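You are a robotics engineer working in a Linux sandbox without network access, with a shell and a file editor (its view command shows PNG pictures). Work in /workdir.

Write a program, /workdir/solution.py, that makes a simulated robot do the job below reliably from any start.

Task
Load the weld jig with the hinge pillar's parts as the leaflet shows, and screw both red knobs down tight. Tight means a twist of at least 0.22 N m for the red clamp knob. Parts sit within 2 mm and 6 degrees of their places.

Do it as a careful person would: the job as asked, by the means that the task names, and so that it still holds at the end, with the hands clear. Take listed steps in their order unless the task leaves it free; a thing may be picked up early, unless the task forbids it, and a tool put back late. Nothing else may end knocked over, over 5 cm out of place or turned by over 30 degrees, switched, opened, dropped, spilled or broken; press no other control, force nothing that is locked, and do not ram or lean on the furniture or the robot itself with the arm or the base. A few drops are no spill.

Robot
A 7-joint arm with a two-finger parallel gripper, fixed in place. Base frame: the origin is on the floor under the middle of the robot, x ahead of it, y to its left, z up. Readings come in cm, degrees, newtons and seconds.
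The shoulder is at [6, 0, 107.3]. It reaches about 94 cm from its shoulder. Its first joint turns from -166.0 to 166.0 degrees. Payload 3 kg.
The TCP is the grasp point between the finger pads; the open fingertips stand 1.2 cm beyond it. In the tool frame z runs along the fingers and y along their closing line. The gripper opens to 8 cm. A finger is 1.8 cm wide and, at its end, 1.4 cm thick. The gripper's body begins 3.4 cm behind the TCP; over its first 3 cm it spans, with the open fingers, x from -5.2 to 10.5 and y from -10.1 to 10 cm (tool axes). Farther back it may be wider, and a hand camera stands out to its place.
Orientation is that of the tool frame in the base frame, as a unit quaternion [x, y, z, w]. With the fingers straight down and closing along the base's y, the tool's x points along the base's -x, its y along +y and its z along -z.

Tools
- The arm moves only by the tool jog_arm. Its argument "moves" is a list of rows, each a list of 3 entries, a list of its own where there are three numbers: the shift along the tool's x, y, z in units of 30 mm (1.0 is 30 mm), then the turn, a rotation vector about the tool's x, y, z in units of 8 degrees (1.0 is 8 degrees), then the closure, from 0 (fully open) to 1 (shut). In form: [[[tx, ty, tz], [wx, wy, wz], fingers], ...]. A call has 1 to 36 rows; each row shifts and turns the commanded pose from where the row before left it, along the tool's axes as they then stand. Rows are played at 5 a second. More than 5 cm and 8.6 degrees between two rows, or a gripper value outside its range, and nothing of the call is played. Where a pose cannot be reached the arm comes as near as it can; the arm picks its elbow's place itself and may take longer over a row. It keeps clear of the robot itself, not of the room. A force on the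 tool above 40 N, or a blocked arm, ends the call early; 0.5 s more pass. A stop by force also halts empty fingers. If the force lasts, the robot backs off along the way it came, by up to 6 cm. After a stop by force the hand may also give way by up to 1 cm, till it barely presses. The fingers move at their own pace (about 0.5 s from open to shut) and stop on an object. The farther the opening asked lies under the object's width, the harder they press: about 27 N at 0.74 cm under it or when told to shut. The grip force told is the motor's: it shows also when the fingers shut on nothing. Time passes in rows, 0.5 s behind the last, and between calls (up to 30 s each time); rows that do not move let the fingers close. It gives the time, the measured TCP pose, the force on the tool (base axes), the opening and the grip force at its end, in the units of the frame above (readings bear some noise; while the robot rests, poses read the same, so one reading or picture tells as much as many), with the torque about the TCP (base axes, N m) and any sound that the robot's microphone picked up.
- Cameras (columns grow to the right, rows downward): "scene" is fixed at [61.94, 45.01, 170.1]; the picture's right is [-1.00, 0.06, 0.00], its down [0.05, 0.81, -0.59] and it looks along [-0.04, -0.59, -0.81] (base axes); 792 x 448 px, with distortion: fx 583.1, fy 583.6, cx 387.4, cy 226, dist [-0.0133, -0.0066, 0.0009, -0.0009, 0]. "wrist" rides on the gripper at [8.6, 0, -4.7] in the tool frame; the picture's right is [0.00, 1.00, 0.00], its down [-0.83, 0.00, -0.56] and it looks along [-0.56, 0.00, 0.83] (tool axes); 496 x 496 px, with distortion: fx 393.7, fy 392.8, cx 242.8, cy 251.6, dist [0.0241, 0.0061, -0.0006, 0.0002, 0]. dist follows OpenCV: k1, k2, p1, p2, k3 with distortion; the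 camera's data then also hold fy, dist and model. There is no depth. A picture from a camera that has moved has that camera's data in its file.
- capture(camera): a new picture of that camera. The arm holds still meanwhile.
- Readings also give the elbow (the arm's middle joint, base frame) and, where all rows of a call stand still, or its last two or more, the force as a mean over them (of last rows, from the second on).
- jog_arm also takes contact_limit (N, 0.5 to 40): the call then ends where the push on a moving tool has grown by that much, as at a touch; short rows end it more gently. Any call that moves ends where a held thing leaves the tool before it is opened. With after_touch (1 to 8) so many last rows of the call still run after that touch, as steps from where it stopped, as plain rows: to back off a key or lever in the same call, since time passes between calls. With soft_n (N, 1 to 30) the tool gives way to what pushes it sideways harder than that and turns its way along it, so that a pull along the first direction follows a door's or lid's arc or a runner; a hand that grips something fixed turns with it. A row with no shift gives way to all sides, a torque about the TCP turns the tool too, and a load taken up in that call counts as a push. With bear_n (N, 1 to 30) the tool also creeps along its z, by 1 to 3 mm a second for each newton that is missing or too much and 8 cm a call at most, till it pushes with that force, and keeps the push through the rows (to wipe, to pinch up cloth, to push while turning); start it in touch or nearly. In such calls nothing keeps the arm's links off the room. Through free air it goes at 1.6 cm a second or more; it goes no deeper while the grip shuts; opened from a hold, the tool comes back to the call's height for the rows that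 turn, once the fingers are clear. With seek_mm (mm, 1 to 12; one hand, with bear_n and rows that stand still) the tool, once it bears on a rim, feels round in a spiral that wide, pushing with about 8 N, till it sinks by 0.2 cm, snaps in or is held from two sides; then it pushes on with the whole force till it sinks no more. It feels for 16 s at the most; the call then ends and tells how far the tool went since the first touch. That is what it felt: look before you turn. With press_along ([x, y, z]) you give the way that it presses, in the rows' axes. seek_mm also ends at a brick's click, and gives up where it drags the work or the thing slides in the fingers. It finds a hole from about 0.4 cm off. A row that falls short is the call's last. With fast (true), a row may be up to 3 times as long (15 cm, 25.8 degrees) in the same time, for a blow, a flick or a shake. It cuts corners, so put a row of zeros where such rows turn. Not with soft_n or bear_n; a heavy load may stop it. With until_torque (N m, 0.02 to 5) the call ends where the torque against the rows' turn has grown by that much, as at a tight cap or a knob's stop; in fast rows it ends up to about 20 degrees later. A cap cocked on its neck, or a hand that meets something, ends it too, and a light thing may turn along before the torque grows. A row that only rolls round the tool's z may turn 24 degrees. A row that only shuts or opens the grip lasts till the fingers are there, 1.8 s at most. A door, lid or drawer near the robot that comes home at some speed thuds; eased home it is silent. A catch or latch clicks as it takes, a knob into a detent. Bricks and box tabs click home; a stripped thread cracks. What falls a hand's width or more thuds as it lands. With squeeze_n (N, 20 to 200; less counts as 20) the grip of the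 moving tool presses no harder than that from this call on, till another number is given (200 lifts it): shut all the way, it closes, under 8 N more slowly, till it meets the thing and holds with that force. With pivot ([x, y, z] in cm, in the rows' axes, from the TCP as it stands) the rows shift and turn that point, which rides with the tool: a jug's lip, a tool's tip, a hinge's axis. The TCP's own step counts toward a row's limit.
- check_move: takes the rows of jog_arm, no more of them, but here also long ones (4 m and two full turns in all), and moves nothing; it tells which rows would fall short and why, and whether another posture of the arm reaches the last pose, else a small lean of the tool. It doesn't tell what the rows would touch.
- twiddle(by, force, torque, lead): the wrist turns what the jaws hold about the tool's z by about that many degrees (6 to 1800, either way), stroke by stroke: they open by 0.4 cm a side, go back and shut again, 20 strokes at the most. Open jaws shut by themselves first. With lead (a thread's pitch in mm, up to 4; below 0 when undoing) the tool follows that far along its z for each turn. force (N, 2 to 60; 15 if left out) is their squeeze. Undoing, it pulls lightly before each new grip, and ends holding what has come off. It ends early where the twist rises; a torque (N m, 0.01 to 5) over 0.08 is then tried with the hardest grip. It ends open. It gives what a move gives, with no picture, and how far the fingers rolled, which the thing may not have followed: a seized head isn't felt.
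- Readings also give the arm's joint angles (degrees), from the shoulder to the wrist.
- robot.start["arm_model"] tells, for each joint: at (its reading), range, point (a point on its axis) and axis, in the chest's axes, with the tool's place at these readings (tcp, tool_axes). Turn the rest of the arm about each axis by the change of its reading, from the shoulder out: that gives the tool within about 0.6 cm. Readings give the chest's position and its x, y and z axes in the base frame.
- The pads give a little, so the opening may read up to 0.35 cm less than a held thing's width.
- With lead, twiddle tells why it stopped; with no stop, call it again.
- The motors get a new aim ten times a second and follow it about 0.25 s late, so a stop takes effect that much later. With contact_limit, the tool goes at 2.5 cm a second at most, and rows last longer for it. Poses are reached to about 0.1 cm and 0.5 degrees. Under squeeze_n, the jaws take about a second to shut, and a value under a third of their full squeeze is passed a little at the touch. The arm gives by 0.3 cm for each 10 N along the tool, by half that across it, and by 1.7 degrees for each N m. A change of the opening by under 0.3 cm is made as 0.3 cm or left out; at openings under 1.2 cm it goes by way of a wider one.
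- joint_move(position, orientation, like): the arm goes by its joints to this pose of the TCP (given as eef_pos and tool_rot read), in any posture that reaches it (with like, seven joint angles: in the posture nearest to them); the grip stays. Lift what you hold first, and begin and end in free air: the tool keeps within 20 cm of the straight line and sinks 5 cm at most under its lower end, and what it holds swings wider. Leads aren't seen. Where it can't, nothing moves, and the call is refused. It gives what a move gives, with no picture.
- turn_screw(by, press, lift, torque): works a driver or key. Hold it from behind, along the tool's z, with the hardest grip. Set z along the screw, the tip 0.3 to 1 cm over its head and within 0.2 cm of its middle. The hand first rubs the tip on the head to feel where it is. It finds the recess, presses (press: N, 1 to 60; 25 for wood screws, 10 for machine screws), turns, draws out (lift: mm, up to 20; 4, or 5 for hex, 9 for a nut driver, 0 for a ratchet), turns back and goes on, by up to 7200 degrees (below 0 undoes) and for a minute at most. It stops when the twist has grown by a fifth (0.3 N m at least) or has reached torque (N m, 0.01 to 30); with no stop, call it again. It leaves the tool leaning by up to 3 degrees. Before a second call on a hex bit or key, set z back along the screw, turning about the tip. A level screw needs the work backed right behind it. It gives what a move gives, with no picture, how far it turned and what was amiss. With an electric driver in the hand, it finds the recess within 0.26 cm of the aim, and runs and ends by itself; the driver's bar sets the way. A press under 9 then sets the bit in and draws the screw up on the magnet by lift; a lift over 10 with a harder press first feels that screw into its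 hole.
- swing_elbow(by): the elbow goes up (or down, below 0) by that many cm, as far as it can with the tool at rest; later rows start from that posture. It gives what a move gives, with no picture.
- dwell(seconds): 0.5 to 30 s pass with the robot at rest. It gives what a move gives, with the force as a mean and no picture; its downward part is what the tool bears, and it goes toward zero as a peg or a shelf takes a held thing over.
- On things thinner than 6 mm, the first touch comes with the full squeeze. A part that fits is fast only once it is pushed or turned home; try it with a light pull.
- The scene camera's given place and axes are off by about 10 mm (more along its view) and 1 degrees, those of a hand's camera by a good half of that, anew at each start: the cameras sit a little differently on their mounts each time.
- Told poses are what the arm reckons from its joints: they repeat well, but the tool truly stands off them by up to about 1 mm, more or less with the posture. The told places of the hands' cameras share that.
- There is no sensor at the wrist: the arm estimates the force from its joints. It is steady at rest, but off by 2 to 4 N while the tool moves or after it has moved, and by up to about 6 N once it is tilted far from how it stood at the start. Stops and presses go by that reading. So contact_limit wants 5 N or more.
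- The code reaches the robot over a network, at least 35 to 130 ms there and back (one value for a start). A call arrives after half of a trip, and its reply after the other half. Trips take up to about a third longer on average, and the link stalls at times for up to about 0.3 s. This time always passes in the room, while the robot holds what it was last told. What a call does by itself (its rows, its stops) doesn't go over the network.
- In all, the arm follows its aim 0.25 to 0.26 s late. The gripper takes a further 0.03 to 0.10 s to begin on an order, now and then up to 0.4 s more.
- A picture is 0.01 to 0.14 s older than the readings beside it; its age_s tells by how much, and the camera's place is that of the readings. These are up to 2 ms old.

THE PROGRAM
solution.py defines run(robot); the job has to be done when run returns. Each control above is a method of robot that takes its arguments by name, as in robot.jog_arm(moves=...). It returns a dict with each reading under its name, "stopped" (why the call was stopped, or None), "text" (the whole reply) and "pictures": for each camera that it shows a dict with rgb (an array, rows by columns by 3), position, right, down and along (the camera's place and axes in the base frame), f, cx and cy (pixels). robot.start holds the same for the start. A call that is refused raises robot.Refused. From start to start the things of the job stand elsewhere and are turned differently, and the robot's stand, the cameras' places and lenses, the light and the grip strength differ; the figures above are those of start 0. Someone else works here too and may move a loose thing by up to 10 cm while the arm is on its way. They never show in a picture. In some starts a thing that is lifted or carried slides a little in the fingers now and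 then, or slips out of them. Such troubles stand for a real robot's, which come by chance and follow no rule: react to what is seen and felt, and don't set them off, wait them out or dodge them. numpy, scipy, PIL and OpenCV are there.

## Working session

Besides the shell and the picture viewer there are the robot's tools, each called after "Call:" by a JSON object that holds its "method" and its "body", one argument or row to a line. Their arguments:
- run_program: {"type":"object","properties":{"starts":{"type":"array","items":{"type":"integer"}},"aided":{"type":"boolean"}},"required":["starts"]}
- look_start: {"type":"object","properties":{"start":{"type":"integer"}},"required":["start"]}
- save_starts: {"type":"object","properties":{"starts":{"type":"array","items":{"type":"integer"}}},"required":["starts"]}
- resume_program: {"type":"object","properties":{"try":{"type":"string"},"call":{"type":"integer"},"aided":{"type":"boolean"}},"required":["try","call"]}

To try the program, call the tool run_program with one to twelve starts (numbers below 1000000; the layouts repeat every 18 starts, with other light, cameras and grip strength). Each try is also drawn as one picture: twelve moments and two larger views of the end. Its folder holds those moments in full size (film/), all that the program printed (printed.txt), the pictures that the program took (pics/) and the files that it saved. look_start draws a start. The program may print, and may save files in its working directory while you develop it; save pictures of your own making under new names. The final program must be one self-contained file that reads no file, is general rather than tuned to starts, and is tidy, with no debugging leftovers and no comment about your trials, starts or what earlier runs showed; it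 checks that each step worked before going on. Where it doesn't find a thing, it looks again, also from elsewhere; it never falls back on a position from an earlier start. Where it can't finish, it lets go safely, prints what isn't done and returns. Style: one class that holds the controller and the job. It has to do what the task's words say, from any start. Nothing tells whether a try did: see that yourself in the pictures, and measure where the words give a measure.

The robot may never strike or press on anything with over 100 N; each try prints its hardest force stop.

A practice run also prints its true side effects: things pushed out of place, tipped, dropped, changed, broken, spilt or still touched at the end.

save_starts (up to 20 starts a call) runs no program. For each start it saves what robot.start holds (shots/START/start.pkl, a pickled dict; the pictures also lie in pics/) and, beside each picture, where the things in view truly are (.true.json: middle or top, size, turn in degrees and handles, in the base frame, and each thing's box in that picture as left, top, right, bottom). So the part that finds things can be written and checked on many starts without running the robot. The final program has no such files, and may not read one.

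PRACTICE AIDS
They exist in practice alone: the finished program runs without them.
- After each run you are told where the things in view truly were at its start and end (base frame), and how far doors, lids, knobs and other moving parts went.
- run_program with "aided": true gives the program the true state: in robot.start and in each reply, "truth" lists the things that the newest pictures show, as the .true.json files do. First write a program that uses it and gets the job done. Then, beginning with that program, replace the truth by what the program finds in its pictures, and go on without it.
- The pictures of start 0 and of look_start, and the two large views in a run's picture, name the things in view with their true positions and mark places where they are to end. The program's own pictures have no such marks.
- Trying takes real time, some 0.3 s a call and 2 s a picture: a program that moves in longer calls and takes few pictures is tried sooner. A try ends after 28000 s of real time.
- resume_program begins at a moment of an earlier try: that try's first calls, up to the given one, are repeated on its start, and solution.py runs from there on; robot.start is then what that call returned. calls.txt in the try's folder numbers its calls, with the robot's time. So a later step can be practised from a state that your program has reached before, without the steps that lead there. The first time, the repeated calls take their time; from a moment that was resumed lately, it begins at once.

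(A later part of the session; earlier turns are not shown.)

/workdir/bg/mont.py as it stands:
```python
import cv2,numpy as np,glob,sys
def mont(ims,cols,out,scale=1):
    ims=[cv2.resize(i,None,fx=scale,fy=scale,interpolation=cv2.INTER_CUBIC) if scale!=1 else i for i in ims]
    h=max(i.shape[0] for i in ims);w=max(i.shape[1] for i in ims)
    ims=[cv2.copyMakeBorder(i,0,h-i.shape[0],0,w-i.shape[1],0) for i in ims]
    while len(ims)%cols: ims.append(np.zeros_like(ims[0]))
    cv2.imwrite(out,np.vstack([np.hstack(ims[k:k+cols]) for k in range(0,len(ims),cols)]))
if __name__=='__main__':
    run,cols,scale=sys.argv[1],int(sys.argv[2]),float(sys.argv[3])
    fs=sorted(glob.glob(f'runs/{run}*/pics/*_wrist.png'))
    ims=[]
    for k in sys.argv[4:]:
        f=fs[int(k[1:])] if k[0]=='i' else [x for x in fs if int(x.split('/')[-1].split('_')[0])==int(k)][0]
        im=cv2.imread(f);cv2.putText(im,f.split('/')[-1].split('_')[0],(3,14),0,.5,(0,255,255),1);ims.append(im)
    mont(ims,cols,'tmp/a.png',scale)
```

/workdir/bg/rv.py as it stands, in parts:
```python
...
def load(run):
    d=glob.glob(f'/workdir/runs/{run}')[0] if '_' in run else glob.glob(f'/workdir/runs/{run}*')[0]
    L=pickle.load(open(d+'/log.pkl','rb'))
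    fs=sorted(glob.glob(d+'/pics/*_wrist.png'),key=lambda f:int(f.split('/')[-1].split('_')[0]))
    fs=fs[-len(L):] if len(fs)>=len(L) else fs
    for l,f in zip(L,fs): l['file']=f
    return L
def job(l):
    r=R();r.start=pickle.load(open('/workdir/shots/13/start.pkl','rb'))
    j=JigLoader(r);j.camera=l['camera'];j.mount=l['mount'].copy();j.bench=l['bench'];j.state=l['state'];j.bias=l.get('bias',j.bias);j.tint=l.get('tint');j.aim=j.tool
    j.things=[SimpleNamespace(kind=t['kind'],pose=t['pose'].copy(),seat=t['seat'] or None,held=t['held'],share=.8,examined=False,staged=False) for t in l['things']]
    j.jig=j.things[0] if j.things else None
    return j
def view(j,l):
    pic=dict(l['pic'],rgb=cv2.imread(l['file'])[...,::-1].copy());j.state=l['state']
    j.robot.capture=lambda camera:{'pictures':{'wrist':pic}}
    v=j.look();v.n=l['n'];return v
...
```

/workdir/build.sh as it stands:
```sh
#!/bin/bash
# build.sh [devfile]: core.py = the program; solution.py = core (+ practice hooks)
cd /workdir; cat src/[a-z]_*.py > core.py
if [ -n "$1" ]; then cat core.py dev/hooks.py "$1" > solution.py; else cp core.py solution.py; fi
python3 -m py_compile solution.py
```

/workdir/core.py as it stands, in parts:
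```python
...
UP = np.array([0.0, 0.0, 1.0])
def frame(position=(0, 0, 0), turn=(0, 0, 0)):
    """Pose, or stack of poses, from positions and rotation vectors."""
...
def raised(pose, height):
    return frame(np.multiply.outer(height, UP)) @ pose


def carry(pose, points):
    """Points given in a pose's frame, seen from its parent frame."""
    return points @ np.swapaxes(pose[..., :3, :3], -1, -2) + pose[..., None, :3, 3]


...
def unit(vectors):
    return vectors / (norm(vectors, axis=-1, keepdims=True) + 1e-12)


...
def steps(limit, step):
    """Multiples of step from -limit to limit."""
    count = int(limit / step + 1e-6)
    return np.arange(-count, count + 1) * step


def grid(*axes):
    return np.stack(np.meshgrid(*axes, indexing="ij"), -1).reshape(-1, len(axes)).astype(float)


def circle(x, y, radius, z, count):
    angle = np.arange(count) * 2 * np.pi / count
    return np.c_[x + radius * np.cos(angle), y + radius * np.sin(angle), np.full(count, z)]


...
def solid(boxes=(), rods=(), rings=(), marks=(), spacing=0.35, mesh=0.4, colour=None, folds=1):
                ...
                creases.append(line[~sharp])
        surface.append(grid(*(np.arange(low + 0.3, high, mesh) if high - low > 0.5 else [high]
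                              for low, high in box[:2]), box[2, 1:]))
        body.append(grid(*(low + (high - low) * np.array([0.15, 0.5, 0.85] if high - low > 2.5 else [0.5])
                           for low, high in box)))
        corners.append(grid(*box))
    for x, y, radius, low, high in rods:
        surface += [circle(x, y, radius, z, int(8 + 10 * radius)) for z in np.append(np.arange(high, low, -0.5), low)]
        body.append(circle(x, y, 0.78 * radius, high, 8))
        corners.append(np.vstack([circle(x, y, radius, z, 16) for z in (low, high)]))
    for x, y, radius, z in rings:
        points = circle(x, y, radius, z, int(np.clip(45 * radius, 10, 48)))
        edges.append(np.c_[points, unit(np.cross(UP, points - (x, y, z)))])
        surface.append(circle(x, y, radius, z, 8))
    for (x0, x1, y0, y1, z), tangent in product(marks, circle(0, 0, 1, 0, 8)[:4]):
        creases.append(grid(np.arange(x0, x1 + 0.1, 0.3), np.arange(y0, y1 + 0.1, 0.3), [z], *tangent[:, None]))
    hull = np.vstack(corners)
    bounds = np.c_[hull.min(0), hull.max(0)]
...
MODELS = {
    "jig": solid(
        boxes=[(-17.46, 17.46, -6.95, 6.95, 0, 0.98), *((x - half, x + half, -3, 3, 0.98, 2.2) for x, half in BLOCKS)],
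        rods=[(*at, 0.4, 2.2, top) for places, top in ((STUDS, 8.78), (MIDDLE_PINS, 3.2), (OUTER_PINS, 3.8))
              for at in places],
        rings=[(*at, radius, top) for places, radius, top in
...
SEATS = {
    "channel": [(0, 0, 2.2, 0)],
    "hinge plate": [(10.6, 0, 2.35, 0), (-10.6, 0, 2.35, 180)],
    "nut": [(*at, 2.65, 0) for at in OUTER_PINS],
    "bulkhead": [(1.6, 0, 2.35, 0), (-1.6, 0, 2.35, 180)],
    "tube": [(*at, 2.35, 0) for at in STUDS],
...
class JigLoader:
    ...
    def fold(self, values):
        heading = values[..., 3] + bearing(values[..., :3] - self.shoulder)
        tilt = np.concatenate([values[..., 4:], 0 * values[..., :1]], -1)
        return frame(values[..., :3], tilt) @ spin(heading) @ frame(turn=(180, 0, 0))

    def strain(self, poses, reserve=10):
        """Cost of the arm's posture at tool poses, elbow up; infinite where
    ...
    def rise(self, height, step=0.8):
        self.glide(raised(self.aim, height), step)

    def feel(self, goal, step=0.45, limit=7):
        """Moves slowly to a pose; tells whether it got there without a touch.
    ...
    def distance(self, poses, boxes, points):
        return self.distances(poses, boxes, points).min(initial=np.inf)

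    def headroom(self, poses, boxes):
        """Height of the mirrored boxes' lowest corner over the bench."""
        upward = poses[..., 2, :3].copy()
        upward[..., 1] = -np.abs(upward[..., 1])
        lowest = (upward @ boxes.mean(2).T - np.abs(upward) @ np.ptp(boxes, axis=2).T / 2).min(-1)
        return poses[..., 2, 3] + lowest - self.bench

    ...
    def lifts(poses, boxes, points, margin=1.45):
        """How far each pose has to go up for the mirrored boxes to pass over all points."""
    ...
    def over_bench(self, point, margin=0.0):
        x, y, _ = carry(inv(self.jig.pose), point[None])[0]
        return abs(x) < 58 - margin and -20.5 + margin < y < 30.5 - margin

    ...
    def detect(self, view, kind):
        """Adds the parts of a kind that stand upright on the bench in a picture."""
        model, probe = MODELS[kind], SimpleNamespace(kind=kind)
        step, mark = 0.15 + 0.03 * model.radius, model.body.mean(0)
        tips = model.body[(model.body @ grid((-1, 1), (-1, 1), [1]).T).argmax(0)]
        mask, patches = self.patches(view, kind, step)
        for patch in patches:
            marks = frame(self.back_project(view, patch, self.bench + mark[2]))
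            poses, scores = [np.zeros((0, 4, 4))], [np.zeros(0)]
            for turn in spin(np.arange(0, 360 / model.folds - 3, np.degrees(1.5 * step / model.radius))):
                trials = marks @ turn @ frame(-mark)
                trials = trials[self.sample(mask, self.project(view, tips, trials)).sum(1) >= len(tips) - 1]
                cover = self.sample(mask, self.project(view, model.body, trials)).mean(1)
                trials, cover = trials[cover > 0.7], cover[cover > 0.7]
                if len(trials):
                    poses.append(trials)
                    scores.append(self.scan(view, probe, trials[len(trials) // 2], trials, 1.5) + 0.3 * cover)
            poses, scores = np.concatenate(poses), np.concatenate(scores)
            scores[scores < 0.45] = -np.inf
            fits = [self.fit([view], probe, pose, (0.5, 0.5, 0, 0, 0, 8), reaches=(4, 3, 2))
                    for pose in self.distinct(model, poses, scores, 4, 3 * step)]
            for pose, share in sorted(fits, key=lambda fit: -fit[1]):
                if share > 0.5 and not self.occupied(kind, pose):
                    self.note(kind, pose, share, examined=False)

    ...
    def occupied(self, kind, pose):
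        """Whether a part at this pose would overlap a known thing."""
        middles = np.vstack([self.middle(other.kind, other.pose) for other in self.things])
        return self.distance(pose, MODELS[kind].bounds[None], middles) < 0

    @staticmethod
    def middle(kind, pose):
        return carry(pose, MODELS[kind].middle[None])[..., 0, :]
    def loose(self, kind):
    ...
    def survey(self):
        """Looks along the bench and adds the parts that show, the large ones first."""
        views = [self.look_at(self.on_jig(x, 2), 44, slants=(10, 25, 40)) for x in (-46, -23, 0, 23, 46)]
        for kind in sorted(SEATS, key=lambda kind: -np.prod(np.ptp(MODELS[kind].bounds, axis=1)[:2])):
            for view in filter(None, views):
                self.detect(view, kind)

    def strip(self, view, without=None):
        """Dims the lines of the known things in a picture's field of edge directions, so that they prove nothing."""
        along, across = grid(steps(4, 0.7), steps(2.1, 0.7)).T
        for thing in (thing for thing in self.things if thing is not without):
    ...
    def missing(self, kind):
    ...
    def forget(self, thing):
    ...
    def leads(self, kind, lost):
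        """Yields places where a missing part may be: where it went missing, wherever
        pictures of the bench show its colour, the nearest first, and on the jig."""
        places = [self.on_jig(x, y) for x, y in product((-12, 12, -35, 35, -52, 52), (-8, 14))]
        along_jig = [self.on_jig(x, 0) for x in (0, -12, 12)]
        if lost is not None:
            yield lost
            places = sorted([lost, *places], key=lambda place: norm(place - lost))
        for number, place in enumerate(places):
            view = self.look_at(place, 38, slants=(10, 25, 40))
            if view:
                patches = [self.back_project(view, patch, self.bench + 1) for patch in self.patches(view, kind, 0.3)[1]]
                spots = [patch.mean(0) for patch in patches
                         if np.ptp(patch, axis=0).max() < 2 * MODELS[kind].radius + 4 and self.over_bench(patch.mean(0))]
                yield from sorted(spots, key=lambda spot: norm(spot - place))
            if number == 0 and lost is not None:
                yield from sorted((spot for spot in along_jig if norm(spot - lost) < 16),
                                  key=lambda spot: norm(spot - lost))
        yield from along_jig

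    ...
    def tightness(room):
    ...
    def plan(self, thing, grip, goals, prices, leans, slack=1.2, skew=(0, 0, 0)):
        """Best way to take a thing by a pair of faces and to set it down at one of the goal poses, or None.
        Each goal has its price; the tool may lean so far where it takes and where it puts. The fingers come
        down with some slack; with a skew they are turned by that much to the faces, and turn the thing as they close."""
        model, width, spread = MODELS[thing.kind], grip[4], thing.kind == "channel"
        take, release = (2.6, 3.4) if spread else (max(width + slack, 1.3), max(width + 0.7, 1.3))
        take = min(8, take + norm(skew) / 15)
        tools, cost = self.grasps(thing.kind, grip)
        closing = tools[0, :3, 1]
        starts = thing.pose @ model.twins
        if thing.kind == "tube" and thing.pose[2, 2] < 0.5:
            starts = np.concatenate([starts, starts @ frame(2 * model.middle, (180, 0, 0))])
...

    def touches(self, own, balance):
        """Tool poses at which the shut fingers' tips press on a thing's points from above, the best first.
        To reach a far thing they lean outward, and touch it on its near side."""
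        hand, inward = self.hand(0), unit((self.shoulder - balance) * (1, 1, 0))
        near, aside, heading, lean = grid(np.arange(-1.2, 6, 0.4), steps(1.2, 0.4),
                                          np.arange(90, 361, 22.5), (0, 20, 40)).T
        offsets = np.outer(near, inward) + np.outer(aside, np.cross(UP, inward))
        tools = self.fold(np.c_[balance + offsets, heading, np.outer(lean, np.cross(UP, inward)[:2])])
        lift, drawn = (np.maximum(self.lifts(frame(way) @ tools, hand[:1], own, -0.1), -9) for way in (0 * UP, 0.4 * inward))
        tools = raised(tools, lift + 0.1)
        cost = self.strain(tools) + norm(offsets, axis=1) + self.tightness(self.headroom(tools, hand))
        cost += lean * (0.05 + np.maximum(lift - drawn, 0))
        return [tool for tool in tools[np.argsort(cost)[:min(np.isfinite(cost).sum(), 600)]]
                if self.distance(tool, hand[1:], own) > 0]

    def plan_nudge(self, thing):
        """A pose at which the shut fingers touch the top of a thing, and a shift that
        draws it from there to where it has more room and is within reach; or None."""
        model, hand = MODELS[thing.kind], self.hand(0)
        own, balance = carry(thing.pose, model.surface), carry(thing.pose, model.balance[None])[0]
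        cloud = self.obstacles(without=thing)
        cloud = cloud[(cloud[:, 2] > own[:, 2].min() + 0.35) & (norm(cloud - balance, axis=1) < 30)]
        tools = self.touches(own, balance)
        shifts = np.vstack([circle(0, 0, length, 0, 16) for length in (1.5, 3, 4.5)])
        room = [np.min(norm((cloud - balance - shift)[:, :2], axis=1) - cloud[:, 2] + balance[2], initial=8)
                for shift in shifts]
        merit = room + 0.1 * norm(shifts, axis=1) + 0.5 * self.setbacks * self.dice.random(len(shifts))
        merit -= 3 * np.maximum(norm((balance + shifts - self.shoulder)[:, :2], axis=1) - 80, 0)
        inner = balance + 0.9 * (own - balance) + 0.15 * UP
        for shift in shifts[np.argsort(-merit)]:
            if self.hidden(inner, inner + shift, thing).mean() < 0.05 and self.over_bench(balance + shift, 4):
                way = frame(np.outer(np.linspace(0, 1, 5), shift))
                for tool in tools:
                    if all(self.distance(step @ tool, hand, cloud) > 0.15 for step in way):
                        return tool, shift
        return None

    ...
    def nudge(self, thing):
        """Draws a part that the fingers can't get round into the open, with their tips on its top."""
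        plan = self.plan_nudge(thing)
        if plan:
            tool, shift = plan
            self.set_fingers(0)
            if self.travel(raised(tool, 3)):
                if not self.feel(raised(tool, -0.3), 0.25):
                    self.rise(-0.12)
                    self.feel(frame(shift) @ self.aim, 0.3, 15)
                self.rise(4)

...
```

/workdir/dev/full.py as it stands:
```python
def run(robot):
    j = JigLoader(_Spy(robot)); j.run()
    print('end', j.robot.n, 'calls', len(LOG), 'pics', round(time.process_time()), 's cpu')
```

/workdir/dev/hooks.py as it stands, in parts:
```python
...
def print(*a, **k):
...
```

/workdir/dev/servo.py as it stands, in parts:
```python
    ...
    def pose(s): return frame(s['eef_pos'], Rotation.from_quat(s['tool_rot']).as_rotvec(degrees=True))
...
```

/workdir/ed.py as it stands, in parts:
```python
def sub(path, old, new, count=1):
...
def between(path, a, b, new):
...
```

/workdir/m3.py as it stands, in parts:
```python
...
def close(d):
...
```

```bash
cd /workdir; grep -E 'survey|recognise|calibrated|^->|forget' runs/024_start14/verbose.txt | cut -c1-330; cat rv.py | head -60; cat ed.py
```

```text
  calibrated True jig [ 40.598  50.558  73.989  -0.      0.    -45.168] mount [ 0.373 -0.373 -0.207 -0.961  0.272  0.007] bias [-0.064  0.021  0.009] cam [ 8.577  0.012 -4.743] [4.1s]
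  #27 look ['look_at', 'survey']
  #29 look ['look_at', 'survey']
  #31 look ['look_at', 'survey']
  #33 look ['look_at', 'survey']
  #35 look ['look_at', 'survey']
  survey [('channel', 0.86), ('closing plate', 0.94), ('hinge plate', 0.75), ('hinge plate', 0.79), ('saddle', 0.73), ('bridge', 0.77), ('bridge', 0.85), ('bulkhead', 0.85), ('bulkhead', 0.79), ('bulkhead', 0.51), ('knob', 0.69), ('knob', 0.74), ('nut', 0.53), ('nut', 0.78), ('nut', 0.8), ('nut', 0.8), ('nut', 0.8), ('tube', 0.7
  forget channel #39 at [22.6 78.  74. ] [0.0s]
  recognise channel #47 0.53 J [-32.2   6.5   1.5] tilt 0 side -16 truth-est [0.07 0.05 0.04] yaw -0.0 tilt 0 [20.2s]
-> channel [-0.  -0.1  0. ] tilt 0 turn 0 47
  forget hinge plate #51 at [75.  43.3 74. ] [0.0s]
  recognise hinge plate #59 0.52 J [35.7 16.1  1.1] tilt 0 side 56 truth-est [0.1  0.07 0.01] yaw 0.3 tilt 0 [19.7s]
  recognise hinge plate #66 0.76 J [35.7 16.1  1.1] tilt 0 side -5 truth-est [0.11 0.05 0.01] yaw 0.3 tilt 0 [16.5s]
-> hinge plate [ 2.3 -6.4  0. ] tilt 0 turn -2 66
  forget bulkhead #66 at [ 3.2 80.4 74. ] [0.0s]
  recognise bulkhead #74 0.11 J [-47.9  -5.5   1.2] tilt 10 side -2 truth-est [ 0.16 -0.13  0.13] yaw -0.4 tilt 0 [13.6s]
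  recognise bulkhead #81 0.16 J [-47.9  -5.6   1.3] tilt 13 side -0 truth-est [ 0.23 -0.13  0.05] yaw -0.5 tilt 0 [13.1s]
-> bulkhead [-0.2  0.1 -0. ] tilt 13 turn 0 81
  forget bulkhead #81 at [ 1.1 82.1 74. ] [0.0s]
  recognise bulkhead #89 0.09 J [-47.7  -5.5   1.3] tilt 88 side 0 truth-est [0.03 0.02 0.01] yaw 2.5 tilt 0 [15.4s]
  recognise bulkhead #96 0.03 J [-47.8  -5.2   2.5] tilt 102 side -6 truth-est [-0.16 -0.28 -1.16] yaw 25.5 tilt 0 [11.4s]
-> bulkhead [ 1.9 -1.6 -0. ] tilt 88 turn 0 96
  forget nut #96 at [ 45.4 109.4  74. ] [0.0s]
  recognise nut #97 0.00  [0.0s]
  recognise nut #120 -0.09 J [-18.4  13.3   0.6] tilt 0 side 60 truth-est [ 0.04 -0.04 -0.01] yaw -68.3 tilt 0 [7.9s]
  recognise nut #138 -0.12 J [ 8.7 -1.1  2.6] tilt 78 side -1 truth-est [-14.17  -9.19  -2.  ] yaw 15.3 tilt 0 [21.0s]
  recognise nut #145 -0.10 J [-10.1  -2.8   4.3] tilt 79 side 0 truth-est [-10.04  -5.86  -3.66] yaw 3.0 tilt 0 [13.0s]
  recognise nut #152 -0.14 J [10.3  1.   4.8] tilt 114 side 1 truth-est [-16.72  -9.56  -4.24] yaw -67.9 tilt 0 [12.4s]
-> bulkhead [-42.3 -28.9   0.7] tilt 88 turn -32 152
  forget nut #160 at [37.1 73.  74. ] [0.0s]
  recognise nut #168 0.58 J [-20.1   9.8   0.6] tilt 0 side 64 truth-est [ 0.01 -0.06 -0.01] yaw 24.8 tilt 0 [6.3s]
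-> nut [-3.7 -1.4  0. ] tilt 0 turn -89 168
"""offline replay helpers"""
import pickle,cv2,numpy as np,glob,sys,json,importlib
import core
from core import *
from mont import mont
np.set_printoptions(precision=3, suppress=True, linewidth=200)
def six(T): return np.r_[T[:3, 3], turn_of(T)]
class R: pass
def load(run):
    d=glob.glob(f'/workdir/runs/{run}')[0] if '_' in run else glob.glob(f'/workdir/runs/{run}*')[0]
    L=pickle.load(open(d+'/log.pkl','rb'))
    fs=sorted(glob.glob(d+'/pics/*_wrist.png'),key=lambda f:int(f.split('/')[-1].split('_')[0]))
    fs=fs[-len(L):] if len(fs)>=len(L) else fs
    for l,f in zip(L,fs): l['file']=f
    return L
def job(l):
    r=R();r.start=pickle.load(open('/workdir/shots/13/start.pkl','rb'))
    j=JigLoader(r);j.camera=l['camera'];j.mount=l['mount'].copy();j.bench=l['bench'];j.state=l['state'];j.bias=l.get('bias',j.bias);j.tint=l.get('tint');j.aim=j.tool
    j.things=[SimpleNamespace(kind=t['kind'],pose=t['pose'].copy(),seat=t['seat'] or None,held=t['held'],share=.8,examined=False,staged=False) for t in l['things']]
    j.jig=j.things[0] if j.things else None
    return j
def view(j,l):
    pic=dict(l['pic'],rgb=cv2.imread(l['file'])[...,::-1].copy());j.state=l['state']
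    j.robot.capture=lambda camera:{'pictures':{'wrist':pic}}
    v=j.look();v.n=l['n'];return v
def draw(j,v,things,scale=1,gamma=.8,label=None):
    im=np.clip(v.image[...,::-1],0,255);im=(255*(im/255.)**gamma).astype('u1');im=cv2.resize(im,None,fx=scale,fy=scale,interpolation=cv2.INTER_CUBIC)
    for t in things:
        P,_=j.outline(v,t,t.pose)
        for q in (j.project(v,P,t.pose)+.5)*scale-.5: cv2.circle(im,(int(q[0]*16),int(q[1]*16)),12,(255,0,255),-1,cv2.LINE_AA,4)
    cv2.putText(im,label or str(v.n),(3,14),0,.5,(0,255,255),1)
    return im
NAMES={'long pillar channel':'channel','black hinge plate':'hinge plate','brown bulkhead':'bulkhead','crush tube':'tube','yellow clamp bridge':'bridge','round weld nut':'nut','short closing plate':'closing plate','black saddle bracket':'saddle','red clamp knob':'knob'}
def truths(l,bench):
    t=l['truth'] or []
    if isinstance(t,dict): t=t.get('things') or sum([x if isinstance(x,list) else x.get('things',[]) for x in t.values()],[])
    out=[]
    for x in t:
        if x['name'] in NAMES:
            k=NAMES[x['name']];p=frame(x['centre'],x['yaw']*UP)@frame(-MODELS[k].middle*[1,1,0]);p[2,3]=x['foot_top_z'][0]-74+bench
            out.append(SimpleNamespace(kind=k,pose=p,seat=None,raw=x))
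    return out
if __name__=='__main__':
    # rv.py RUN cols scale [call numbers]  (overlay of the believed things)
    L=load(sys.argv[1]);ns=[int(a) for a in sys.argv[4:]];ims=[]
    for i,l in enumerate(L):
        if ns and l['n'] not in ns: continue
        j=job(l);v=view(j,l);ims.append(draw(j,v,j.things,float(sys.argv[3]),label=f"{l['n']} {l['tag'][0]}"))
    mont(ims,int(sys.argv[2]),'/workdir/tmp/a.png')
def sub(path, old, new, count=1):
    s=open(path).read()
    assert s.count(old)>=1, (path, old[:60])
    open(path,'w').write(s.replace(old,new,count))
def between(path, a, b, new):
    s=open(path).read(); i=s.index(a); j=s.index(b,i) if b else len(s)
    open(path,'w').write(s[:i]+new+s[j:])
A,B,C,D,P,F=['src/'+n+'.py' for n in 'a_head b_motion c_vision d_find e_plan f_job'.split()];H='dev/hooks.py'
```

```bash
cd /workdir; python3 rv.py 024_start14 3 1 69 72 74 76 79 81 2>&1 | tail -3; grep -E ' look ' runs/024_start14/verbose.txt | sed -n 14,32p | tr '\n' ' '
```

```text
  #35 look ['look_at', 'survey']   #42 look ['look_at', 'examine']   #45 look ['look_at', 'examine']   #47 look ['look_at', 'examine']   #54 look ['look_at', 'examine']   #57 look ['look_at', 'examine']   #59 look ['look_at', 'examine']   #61 look ['look_at', 'examine']   #64 look ['look_at', 'examine']   #66 look ['look_at', 'examine']   #69 look ['look_at', 'examine']   #72 look ['look_at', 'examine']   #74 look ['look_at', 'examine']   #76 look ['look_at', 'examine']   #79 look ['look_at', 'examine']   #81 look ['look_at', 'examine']   #84 look ['look_at', 'examine']   #87 look ['look_at', 'examine']   #89 look ['look_at', 'examine'] 
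```

View /workdir/tmp/a.png

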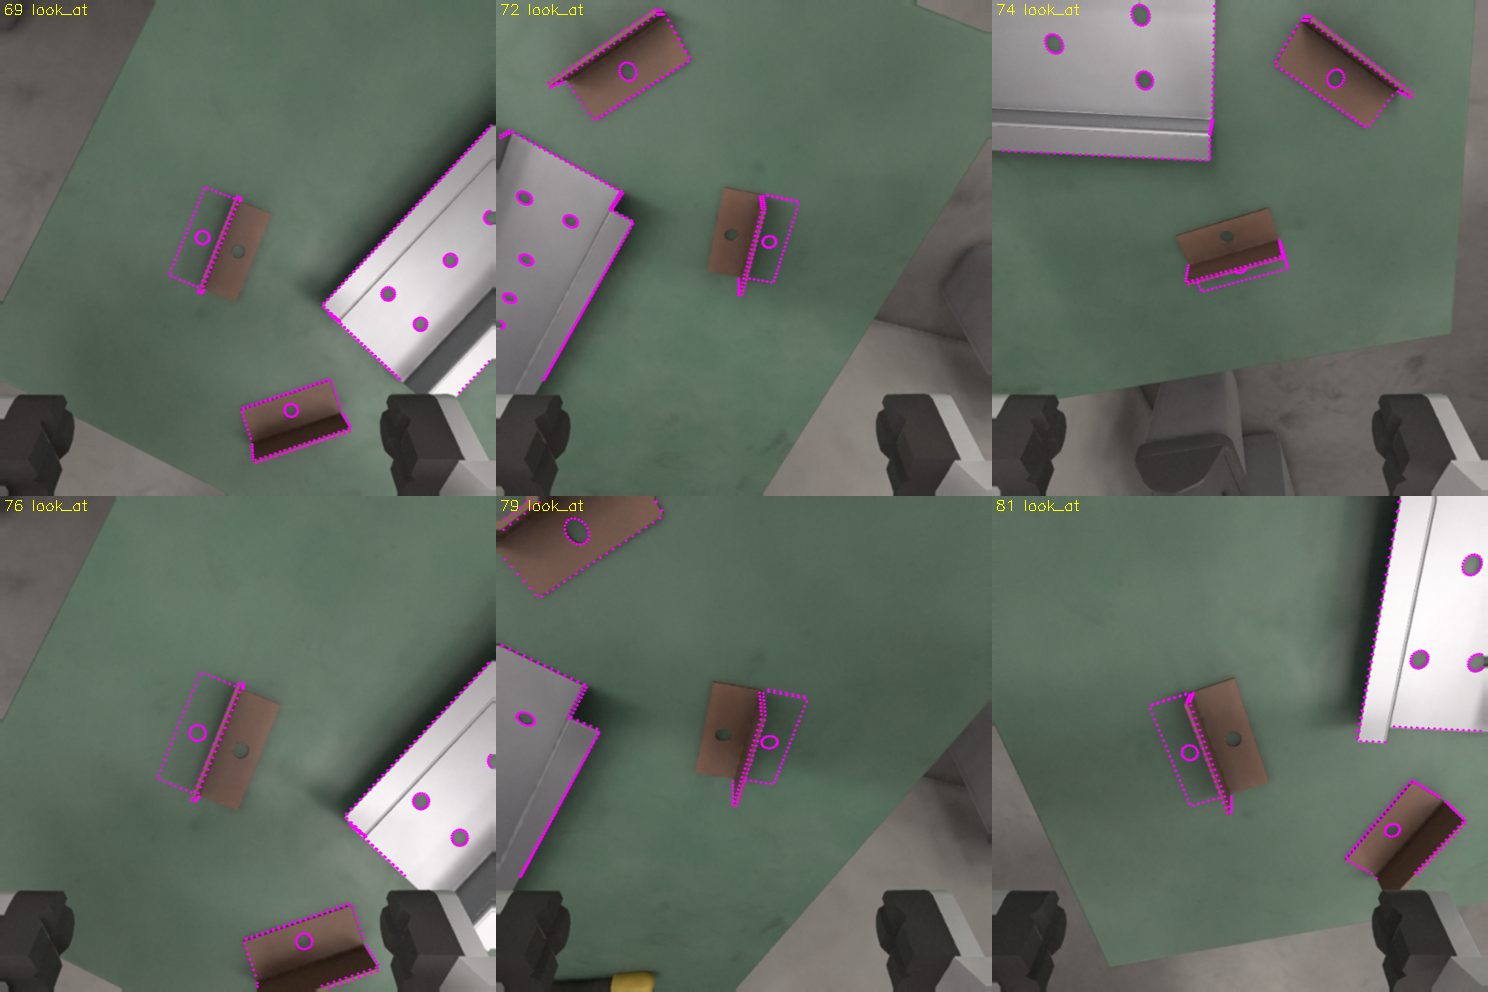

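```bash
cd /workdir; cat > /tmp/e1.py <<'EOF'
from ed import *
sub(D, '''                if share > 0.5 and not self.occupied(kind, pose):
''', '''                if share > 0.5 and self.over_bench(pose[:3, 3]) and not self.occupied(kind, pose):
''')
sub(D, '''        middles = np.vstack([self.middle(other.kind, other.pose) for other in self.things])
        return self.distance(pose, MODELS[kind].bounds[None], middles) < 0
''', '''        bodies = [carry(other.pose, np.vstack([MODELS[other.kind].body, MODELS[other.kind].middle]))
                  for other in self.things]
        return self.distance(pose, MODELS[kind].bounds[None], np.vstack(bodies)) < 0.2
''')
sub(D, '''        """Looks along the bench and adds the parts that show, the large ones first."""''',
 '''        """Looks along the bench and adds the parts that show, the large ones first and as many as are needed."""''')
sub(D, '''            for view in filter(None, views):
                self.detect(view, kind)
''', '''            for view in filter(None, views):
                self.detect(view, kind)
            for surplus in sorted(self.loose(kind), key=lambda part: -part.share)[len(SEATS[kind]):]:
                self.forget(surplus)
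        self.lost = None
''')
sub(D, '''                spots = [patch.mean(0) for patch in patches
                         if np.ptp(patch, axis=0).max() < 2 * MODELS[kind].radius + 4 and self.over_bench(patch.mean(0))]
                yield from sorted(spots, key=lambda spot: norm(spot - place))
''', '''                spots = [patch.mean(0) for patch in patches if np.ptp(patch, axis=0).max() < 2 * MODELS[kind].radius + 4]
                yield from sorted(filter(self.over_bench, spots), key=lambda spot: norm(spot - place))
''')
sub(P, '''        """Best way to take a thing by a pair of faces and to set it down at one of the goal poses, or None.
        Each goal has its price; the tool may lean so far where it takes and where it puts. The fingers come
        down with some slack; with a skew they are turned by that much to the faces, and turn the thing as they close."""''',
'''        """Best way to take a thing by a pair of faces and to set it down at one of the goal poses, or None.
        Each goal has its price; the tool may lean so far where it takes and where it puts. The fingers come down
        with some slack; with a skew they are turned by that much to the faces, and turn the thing as they close."""''')
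between(P, "    def touches(", "    def plan_nudge(", '''    def touches(self, own, balance):
        """Tool poses at which the tips of the shut pads press on a thing's points from above, the best first.
        To reach a far thing they lean outward, and touch it on its near half."""
        hand, inward = self.hand(0), unit((self.shoulder - balance) * (1, 1, 0))
        pads, side = hand[:1] * np.array([[1], [0.3], [1]]), np.cross(UP, inward)
        near, aside, heading, lean = np.r_[grid(steps(1.2, 0.4), steps(1.2, 0.4), np.arange(90, 361, 22.5), [0]),
                                           grid(np.arange(-1.2, 6, 0.2), steps(1.2, 0.4), [360], (20, 35, 48))].T
        offsets = np.outer(near, inward) + np.outer(aside, side)
        tools = self.fold(np.c_[balance + offsets, heading, np.outer(lean, side[:2])])
        lift, on_pads, drawn = (np.maximum(self.lifts(frame(way * inward) @ tools, boxes, own, -0.05), -9)
                                for way, boxes in ((0, hand[:1]), (0, pads), (0.4, pads)))
        tools = raised(tools, lift + 0.05)
        cost = self.strain(tools) + norm(offsets, axis=1) + self.tightness(self.headroom(tools, hand))
        cost += 0.05 * lean + (10 + lean) * (lift - np.minimum(on_pads, drawn))
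        return [tool for tool in tools[np.argsort(cost)[:min(np.isfinite(cost).sum(), 600)]]
                if self.distance(tool, hand[1:], own) > 0]

''')
sub(A, '''        body.append(circle(x, y, 0.78 * radius, high, 8))
''', '''        surface += [circle(x, y, ring, high, int(16 * ring)) for ring in np.arange(radius - 0.35, 0.3, -0.35)]
        body.append(circle(x, y, 0.78 * radius, high, 8))
''')
sub(F, '''                if not self.feel(raised(tool, -0.3), 0.25):
                    self.rise(-0.12)
                    self.feel(frame(shift) @ self.aim, 0.3, 15)
''', '''                if not self.feel(raised(tool, -1.2), 0.25):
                    self.rise(-0.2)
                    self.feel(frame(shift) @ self.aim, 0.3, 15)
''')
EOF
PYTHONPATH=. python3 /tmp/e1.py; ./build.sh dev/drag.py; awk 'length>120 {print FILENAME": "FNR}' src/*.py
cat > t_surv.py <<'EOF'
from rv import *
import os
for d in sorted(glob.glob('runs/*_start*')):
    run=os.path.basename(d)
    if int(run[:3])<19 or not os.path.exists(d+'/log.pkl'): continue
    L=load(run); S=[l for l in L if l['tag'][1]=='survey']
    if not S: continue
    j=job(S[0]); views=[view(j,l) for l in S]
    it=iter(views+[None]*5); j.look_at=lambda *a,**k: next(it)
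    dropped=[]; f=j.forget
    j.forget=lambda t:(dropped.append((t.kind,round(t.share,2))),f(t))
    j.survey()
    print(run, len(S), 'missing',[k for k in SEATS if j.missing(k)], 'dropped',dropped,'low',[(t.kind,round(t.share,2)) for t in j.things if t.kind in SEATS and t.share<0.66],flush=True)
EOF
timeout 550 python3 t_surv.py
```

```text
src/d_find.py: 359
019_start108 5 missing [] dropped [] low []
019_start111 5 missing [] dropped [] low [('hinge plate', 0.57), ('bulkhead', 0.59)]
019_start112 5 missing [] dropped [] low []
019_start113 5 missing [] dropped [] low []
019_start116 5 missing [] dropped [] low []
019_start117 5 missing [] dropped [] low [('hinge plate', 0.59), ('saddle', 0.63), ('bridge', 0.65), ('bulkhead', 0.62), ('knob', 0.65)]
020_start109 5 missing [] dropped [] low [('bridge', 0.63), ('bridge', 0.63), ('bulkhead', 0.6), ('bulkhead', 0.62)]
020_start110 5 missing [] dropped [] low [('tube', 0.58)]
020_start114 5 missing [] dropped [] low [('hinge plate', 0.63), ('bridge', 0.61), ('bridge', 0.63), ('knob', 0.55), ('tube', 0.64)]
020_start115 5 missing [] dropped [] low [('hinge plate', 0.64)]
020_start118 5 missing [] dropped [] low []
020_start129 5 missing [] dropped [] low [('hinge plate', 0.65), ('bulkhead', 0.65)]
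022_start119 5 missing [] dropped [] low [('tube', 0.65)]
022_start120 5 missing [] dropped [] low [('hinge plate', 0.65), ('bulkhead', 0.57)]
022_start121 5 missing [] dropped [] low []
022_start122 5 missing [] dropped [] low []
022_start123 5 missing [] dropped [] low []
022_start124 5 missing [] dropped [] low [('hinge plate', 0.66), ('hinge plate', 0.61)]
023_start119 5 missing [] dropped [] low [('tube', 0.66)]
023_start122 5 missing [] dropped [] low []
024_start10 5 missing [] dropped [] low [('tube', 0.6)]
024_start14 5 missing [] dropped [] low []
024_start3 5 missing [] dropped [] low [('hinge plate', 0.64)]
024_start5 5 missing [] dropped [] low []
```

```bash
cd /workdir; cat > /tmp/e2.py <<'EOF'
from ed import *
sub(D, '''                spots = [patch.mean(0) for patch in patches if np.ptp(patch, axis=0).max() < 2 * MODELS[kind].radius + 4]
''', '''                spots = [each.mean(0) for each in patches if np.ptp(each, axis=0).max() < 2 * MODELS[kind].radius + 4]
''')
EOF
PYTHONPATH=. python3 /tmp/e2.py; ./build.sh dev/drag.py; awk 'length>120 {print FILENAME": "FNR}' src/*.py; python3 t_n.py 022_start122:73 2>&1 | tail -5
```

```text
022_start122:73 (array([ 78.5,  49.4,  77.8, 360. ,  19.7, -28.9]), array([[ 2. , -0.4,  2.7]]), array([-3.2, -3.2,  0. ]), array(1.23), np.float64(2.152571997989611)) 0.28606152534484863 145.644
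[(1, 6), (0, 4), (0, 4)]
[(1, 6), (0, 3), (0, 3)]
```

Call:
{"method": "run_program", "body": {
  "starts": [3,10,14,5],
  "aided": true
}}

```text
start 3: the program ran to its end; ended at 218 s after 83 calls; force stops 0; side effects: none; picture: runs/025_start3/film.png
truly, at the start (base frame, cm): long pillar channel middle [26.7, 59.2, 75.5], turned 51.0 degrees; black hinge plate middle [79.2, -3.9, 75.1], turned 6.0 degrees; crush tube middle [50.0, 17.0, 76.1], turned 164.0 degrees; yellow clamp bridge middle [58.0, 54.9, 75.3], turned -110.0 degrees; black hinge plate middle [76.5, 28.9, 75.1], turned -30.0 degrees; brown bulkhead middle [10.4, 63.7, 75.3], turned -121.0 degrees; crush tube middle [40.8, 31.4, 76.1], turned 0.0 degrees; yellow clamp bridge middle [86.9, 31.9, 75.3], turned -133.0 degrees; round weld nut middle [37.8, 75.2, 74.6], turned 109.0 degrees; round weld nut middle [69.5, 40.8, 74.6], turned -146.0 degrees; round weld nut middle [41.7, 60.3, 74.6], turned 172.0 degrees; round weld nut middle [66.1, 43.0, 74.6], turned -129.0 degrees; short closing plate middle [69.4, 15.8, 75.3], turned 55.0 degrees; black saddle bracket middle [82.4, 8.4, 74.8], turned -116.0 degrees; red clamp knob middle [57.0, 8.7, 75.2], turned -163.0 degrees; red clamp knob middle [88.6, 21.9, 75.2], turned 87.0 degrees
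truly, at the end (base frame, cm): long pillar channel middle [26.7, 59.2, 75.5], turned 51.0 degrees; black hinge plate middle [79.2, -3.9, 75.1], turned 6.0 degrees; brown bulkhead middle [19.6, 70.9, 75.3], turned 0.0 degrees; crush tube middle [50.0, 17.0, 76.1], turned 164.0 degrees; yellow clamp bridge middle [58.0, 54.9, 75.3], turned -110.0 degrees; black hinge plate middle [76.5, 28.9, 75.1], turned -30.0 degrees; brown bulkhead middle [10.4, 63.7, 75.3], turned -121.0 degrees; crush tube middle [40.8, 31.4, 76.1], turned 0.0 degrees; yellow clamp bridge middle [83.3, 30.8, 75.1], turned 47.0 degrees; round weld nut middle [36.7, 72.7, 74.6], turned 108.0 degrees; round weld nut middle [69.5, 40.8, 74.6], turned -146.0 degrees; round weld nut middle [41.7, 60.3, 74.6], turned 172.0 degrees; round weld nut middle [66.1, 43.0, 74.6], turned -129.0 degrees; short closing plate middle [69.4, 15.8, 75.3], turned 55.0 degrees; black saddle bracket middle [82.4, 8.4, 74.8], turned -116.0 degrees; red clamp knob middle [57.0, 8.7, 75.2], turned -163.0 degrees
plan bridge 87.2 (array([360.,  13., -33.]), 2.57, array([-4.2, -1.7,  0. ]))
-> bridge [-4.  -0.7 -0.2] tilt 90 turn -127 51
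plan knob 85.5 (array([360.,   9., -34.]), 2.33, array([-4.2, -1.7,  0. ]))
-> knob [-0.9 -0.1  0.2] tilt 53 turn -153 66
plan nut 81.5 (array([360.,  32., -14.]), 1.18, array([-1.1, -2.8,  0. ]))
-> nut [-1.1 -2.4  0. ] tilt 0 turn -131 82

start 10: the program ran to its end; ended at 234 s after 86 calls; force stops 0; side effects: none; picture: runs/025_start10/film.png
truly, at the start (base frame, cm): long pillar channel middle [72.9, -13.9, 75.5], turned 124.0 degrees; black hinge plate middle [5.1, -61.8, 75.1], turned -145.0 degrees; brown bulkhead middle [88.7, 0.6, 75.3], turned 52.0 degrees; crush tube middle [49.8, -57.6, 76.1], turned -61.0 degrees; yellow clamp bridge middle [63.3, -42.1, 75.3], turned -12.0 degrees; black hinge plate middle [11.8, -69.9, 75.1], turned 45.0 degrees; brown bulkhead middle [93.5, -12.6, 75.3], turned 45.0 degrees; crush tube middle [39.8, -28.2, 76.1], turned 108.0 degrees; yellow clamp bridge middle [53.4, -49.4, 75.3], turned -31.0 degrees; round weld nut middle [59.2, -36.9, 74.6], turned 134.0 degrees; round weld nut middle [34.8, -23.4, 74.6], turned 143.0 degrees; round weld nut middle [27.9, -43.1, 74.6], turned -90.0 degrees; round weld nut middle [67.1, -34.3, 74.6], turned 104.0 degrees; short closing plate middle [23.2, -56.6, 75.3], turned 22.0 degrees; black saddle bracket middle [38.0, -62.5, 74.8], turned -154.0 degrees; red clamp knob middle [46.7, -73.1, 75.2], turned -16.0 degrees
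truly, at the end (base frame, cm): long pillar channel middle [72.9, -13.9, 75.5], turned 124.0 degrees; black hinge plate middle [5.1, -61.8, 75.1], turned -145.0 degrees; brown bulkhead middle [84.3, 0.6, 75.3], turned 53.0 degrees; crush tube middle [49.8, -57.6, 76.1], turned -61.0 degrees; yellow clamp bridge middle [63.3, -42.1, 75.3], turned -12.0 degrees; black hinge plate middle [11.8, -69.9, 75.1], turned 45.0 degrees; brown bulkhead middle [89.5, -10.8, 75.3], turned 44.0 degrees; crush tube middle [39.8, -28.2, 76.1], turned 108.0 degrees; yellow clamp bridge middle [53.4, -49.4, 75.3], turned -31.0 degrees; round weld nut middle [59.2, -36.9, 74.6], turned 134.0 degrees; round weld nut middle [34.8, -23.4, 74.6], turned 143.0 degrees; round weld nut middle [27.9, -43.1, 74.6], turned -90.0 degrees; round weld nut middle [67.1, -34.3, 74.6], turned 104.0 degrees; short closing plate middle [23.2, -56.6, 75.3], turned 22.0 degrees; black saddle bracket middle [38.0, -62.5, 74.8], turned -154.0 degrees; red clamp knob middle [46.0, -72.2, 75.4], turned 0.0 degrees
plan bulkhead 82.8 (array([360.,   0., -35.]), 0.1, array([-4.5,  0. ,  0. ]))
-> bulkhead [-4.3  0.   0. ] tilt 0 turn 1 54
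plan bulkhead 88.6 (array([360.,  -5., -35.]), 0.11, array([-4.2,  1.7,  0. ]))
-> bulkhead [-4.   1.8  0. ] tilt 0 turn -1 69
plan knob 83.8 (array([360., -31., -17.]), 2.33, array([-3.2,  3.2,  0. ]))
-> knob [-0.8  1.   0.2] tilt 53 turn 121 85

start 14: the program ran to its end; ended at 300 s after 98 calls; force stops 0; side effects: none; picture: runs/025_start14/film.png
truly, at the start (base frame, cm): long pillar channel middle [22.6, 78.1, 75.5], turned 29.0 degrees; black hinge plate middle [47.9, 25.3, 75.1], turned -16.0 degrees; brown bulkhead middle [3.1, 80.5, 75.3], turned 140.0 degrees; crush tube middle [40.1, 36.1, 76.1], turned 79.0 degrees; yellow clamp bridge middle [54.2, 59.0, 75.3], turned 150.0 degrees; black hinge plate middle [74.9, 43.1, 75.1], turned -131.0 degrees; brown bulkhead middle [3.3, 68.2, 75.3], turned -89.0 degrees; crush tube middle [59.1, 13.6, 76.1], turned 0.0 degrees; yellow clamp bridge middle [27.2, 42.3, 75.3], turned 43.0 degrees; round weld nut middle [17.8, 55.6, 74.6], turned -106.0 degrees; round weld nut middle [37.1, 73.0, 74.6], turned 52.0 degrees; round weld nut middle [31.8, 34.4, 74.6], turned -23.0 degrees; round weld nut middle [21.4, 49.9, 74.6], turned 48.0 degrees; short closing plate middle [62.2, 34.4, 75.3], turned -135.0 degrees; black saddle bracket middle [66.9, 10.1, 74.8], turned 35.0 degrees; red clamp knob middle [75.7, 27.7, 75.2], turned 86.0 degrees
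truly, at the end (base frame, cm): long pillar channel middle [20.2, 78.4, 75.5], turned 21.0 degrees; black hinge plate middle [47.9, 25.3, 75.1], turned -16.0 degrees; brown bulkhead middle [-0.5, 78.8, 75.3], turned 133.0 degrees; crush tube middle [40.1, 36.1, 76.1], turned 79.0 degrees; yellow clamp bridge middle [54.2, 59.0, 75.3], turned 150.0 degrees; black hinge plate middle [74.9, 42.6, 75.1], turned -128.0 degrees; brown bulkhead middle [3.3, 68.2, 75.3], turned -89.0 degrees; crush tube middle [59.1, 13.6, 76.1], turned 0.0 degrees; yellow clamp bridge middle [27.2, 42.3, 75.3], turned 43.0 degrees; round weld nut middle [17.8, 55.6, 74.6], turned -106.0 degrees; round weld nut middle [33.4, 71.5, 74.6], turned 52.0 degrees; round weld nut middle [31.8, 34.4, 74.6], turned -23.0 degrees; round weld nut middle [21.4, 49.9, 74.6], turned 48.0 degrees; short closing plate middle [62.2, 34.4, 75.3], turned -135.0 degrees; black saddle bracket middle [66.9, 10.1, 74.8], turned 35.0 degrees; red clamp knob middle [75.7, 27.7, 75.2], turned 86.0 degrees
plan channel 79.8 (array([360.,  34.,  -7.]), 2.89, array([-4.5,  0. ,  0. ]))
-> channel [-2.4  0.3 -0. ] tilt 0 turn -8 51
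plan hinge plate 81.2 (array([360.,  18., -30.]), 2.14, array([-1.7, -4.2,  0. ]))
-> hinge plate [-0.1 -0.4 -0. ] tilt 0 turn 3 66
plan bulkhead 80.5 (array([360.,  35.,   1.]), 0.16, array([-4.2, -1.7,  0. ]))
-> bulkhead [-3.6 -1.7 -0. ] tilt 0 turn -6 82
plan nut 79.4 (array([360.,  32., -14.]), 1.18, array([-4.2, -1.7,  0. ]))
-> nut [-3.7 -1.5  0. ] tilt 0 turn -54 97

start 5: the program ran to its end; ended at 169 s after 65 calls; force stops 0; side effects: none; picture: runs/025_start5/film.png
truly, at the start (base frame, cm): long pillar channel middle [16.7, 66.9, 75.5], turned 48.0 degrees; black hinge plate middle [66.6, 6.7, 75.1], turned -43.0 degrees; brown bulkhead middle [-5.0, 70.0, 75.3], turned 27.0 degrees; crush tube middle [18.2, 47.8, 76.1], turned 102.0 degrees; yellow clamp bridge middle [40.5, 60.3, 75.3], turned 48.0 degrees; black hinge plate middle [69.1, 19.2, 75.1], turned -35.0 degrees; brown bulkhead middle [9.1, 81.5, 75.3], turned -100.0 degrees; crush tube middle [61.8, 27.3, 76.1], turned -126.0 degrees; yellow clamp bridge middle [62.4, 34.5, 75.3], turned 138.0 degrees; round weld nut middle [7.4, 49.6, 74.6], turned 16.0 degrees; round weld nut middle [29.4, 38.4, 74.6], turned 144.0 degrees; round weld nut middle [23.8, 39.8, 74.6], turned -143.0 degrees; round weld nut middle [37.4, 30.9, 74.6], turned 150.0 degrees; short closing plate middle [50.0, 20.2, 75.3], turned -9.0 degrees; black saddle bracket middle [84.8, 34.1, 74.8], turned -154.0 degrees; red clamp knob middle [67.8, 28.3, 75.2], turned 86.0 degrees
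truly, at the end (base frame, cm): long pillar channel middle [16.7, 66.9, 75.5], turned 48.0 degrees; black hinge plate middle [66.6, 6.7, 75.1], turned -43.0 degrees; brown bulkhead middle [-5.0, 70.0, 75.3], turned 27.0 degrees; crush tube middle [18.2, 47.8, 76.1], turned 102.0 degrees; yellow clamp bridge middle [40.5, 60.3, 75.3], turned 48.0 degrees; black hinge plate middle [69.1, 19.2, 75.1], turned -35.0 degrees; brown bulkhead middle [9.1, 81.6, 75.3], turned -100.0 degrees; crush tube middle [61.8, 27.3, 76.1], turned -126.0 degrees; yellow clamp bridge middle [62.4, 34.5, 75.3], turned 138.0 degrees; round weld nut middle [7.4, 49.6, 74.6], turned 16.0 degrees; round weld nut middle [29.4, 38.4, 74.6], turned 144.0 degrees; round weld nut middle [23.8, 39.8, 74.6], turned -143.0 degrees; round weld nut middle [37.4, 30.9, 74.6], turned 150.0 degrees; short closing plate middle [50.0, 20.2, 75.3], turned -9.0 degrees; black saddle bracket middle [82.4, 33.3, 74.8], turned -150.0 degrees; red clamp knob middle [51.4, 56.1, 75.2], turned 150.0 degrees
plan saddle 86.0 (array([360.,  14., -32.]), 1.56, array([-4.2, -1.7,  0. ]))
-> saddle [-2.4 -0.9  0. ] tilt 0 turn -177 51
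plan bulkhead 81.7 (array([360.,  35.,  -1.]), 2.55, array([-4.2, -1.7,  0. ]))
-> bulkhead [-0.   0.1  0. ] tilt 0 turn 0 64
```

```bash
cd /workdir; cat > /tmp/e3.py <<'EOF'
from ed import *
sub(P, '''        cost = self.strain(tools) + norm(offsets, axis=1) + self.tightness(self.headroom(tools, hand))
        cost += 0.05 * lean + (10 + lean) * (lift - np.minimum(on_pads, drawn))
''', '''        height = self.headroom(tools, hand)
        cost = self.strain(tools) + norm(offsets, axis=1) + self.tightness(height) + height
        cost += 0.05 * lean + (10 + lean) * (lift - np.minimum(on_pads, drawn))
        cost += self.setbacks * self.dice.random(len(cost))
''')
sub(P, '''        """Tool poses at which the tips of the shut pads press on a thing's points from above, the best first.
        To reach a far thing they lean outward, and touch it on its near half."""''',
'''        """Tool poses at which the tips of the shut pads press on a thing's points from above, the best first:
        low down and near its balance. To reach a far thing they lean outward, and touch it on its near half."""''')
EOF
PYTHONPATH=. python3 /tmp/e3.py; ./build.sh dev/drops.py; awk 'length>120 {print FILENAME": "FNR}' src/*.py; python3 t_n.py 022_start122:73 2>&1 | tail -3; cat ev.sh
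```

```text
022_start122:73 (array([ 78.5,  49.4,  77.8, 360. ,  19.7, -28.9]), array([[ 2. , -0.4,  2.7]]), array([-3.2, -3.2,  0. ]), array(1.23), np.float64(2.152571997989611)) 0.2533280849456787 145.448
[(1, 6), (0, 4), (0, 4)]
[(1, 6), (0, 3), (0, 3)]
#!/bin/bash
# ev.sh RUN... : events
for r in "$@"; do echo "== $r"; grep -E "DROP|recognise|STOP|pick .* False|insert False|inspect .* False|  stage|forget|lower False|load .*False|NONE|nudge|tighten False|start_thread False|Trace|Error" runs/$r/verbose.txt | sed 's/ \[[0-9.]*s\]$//; s/truth-est/te/; s/recognise/rec/; s/stopped in row/row/; s/; the commanded.*//; s/  */ /g' | cut -c1-150 | awk '{k=$1" "$2; if (k==p && $1=="lower") next; p=k; print}'; done
```

```bash
cd /workdir; ./build.sh dev/full.py
```

```text
(no output)
```

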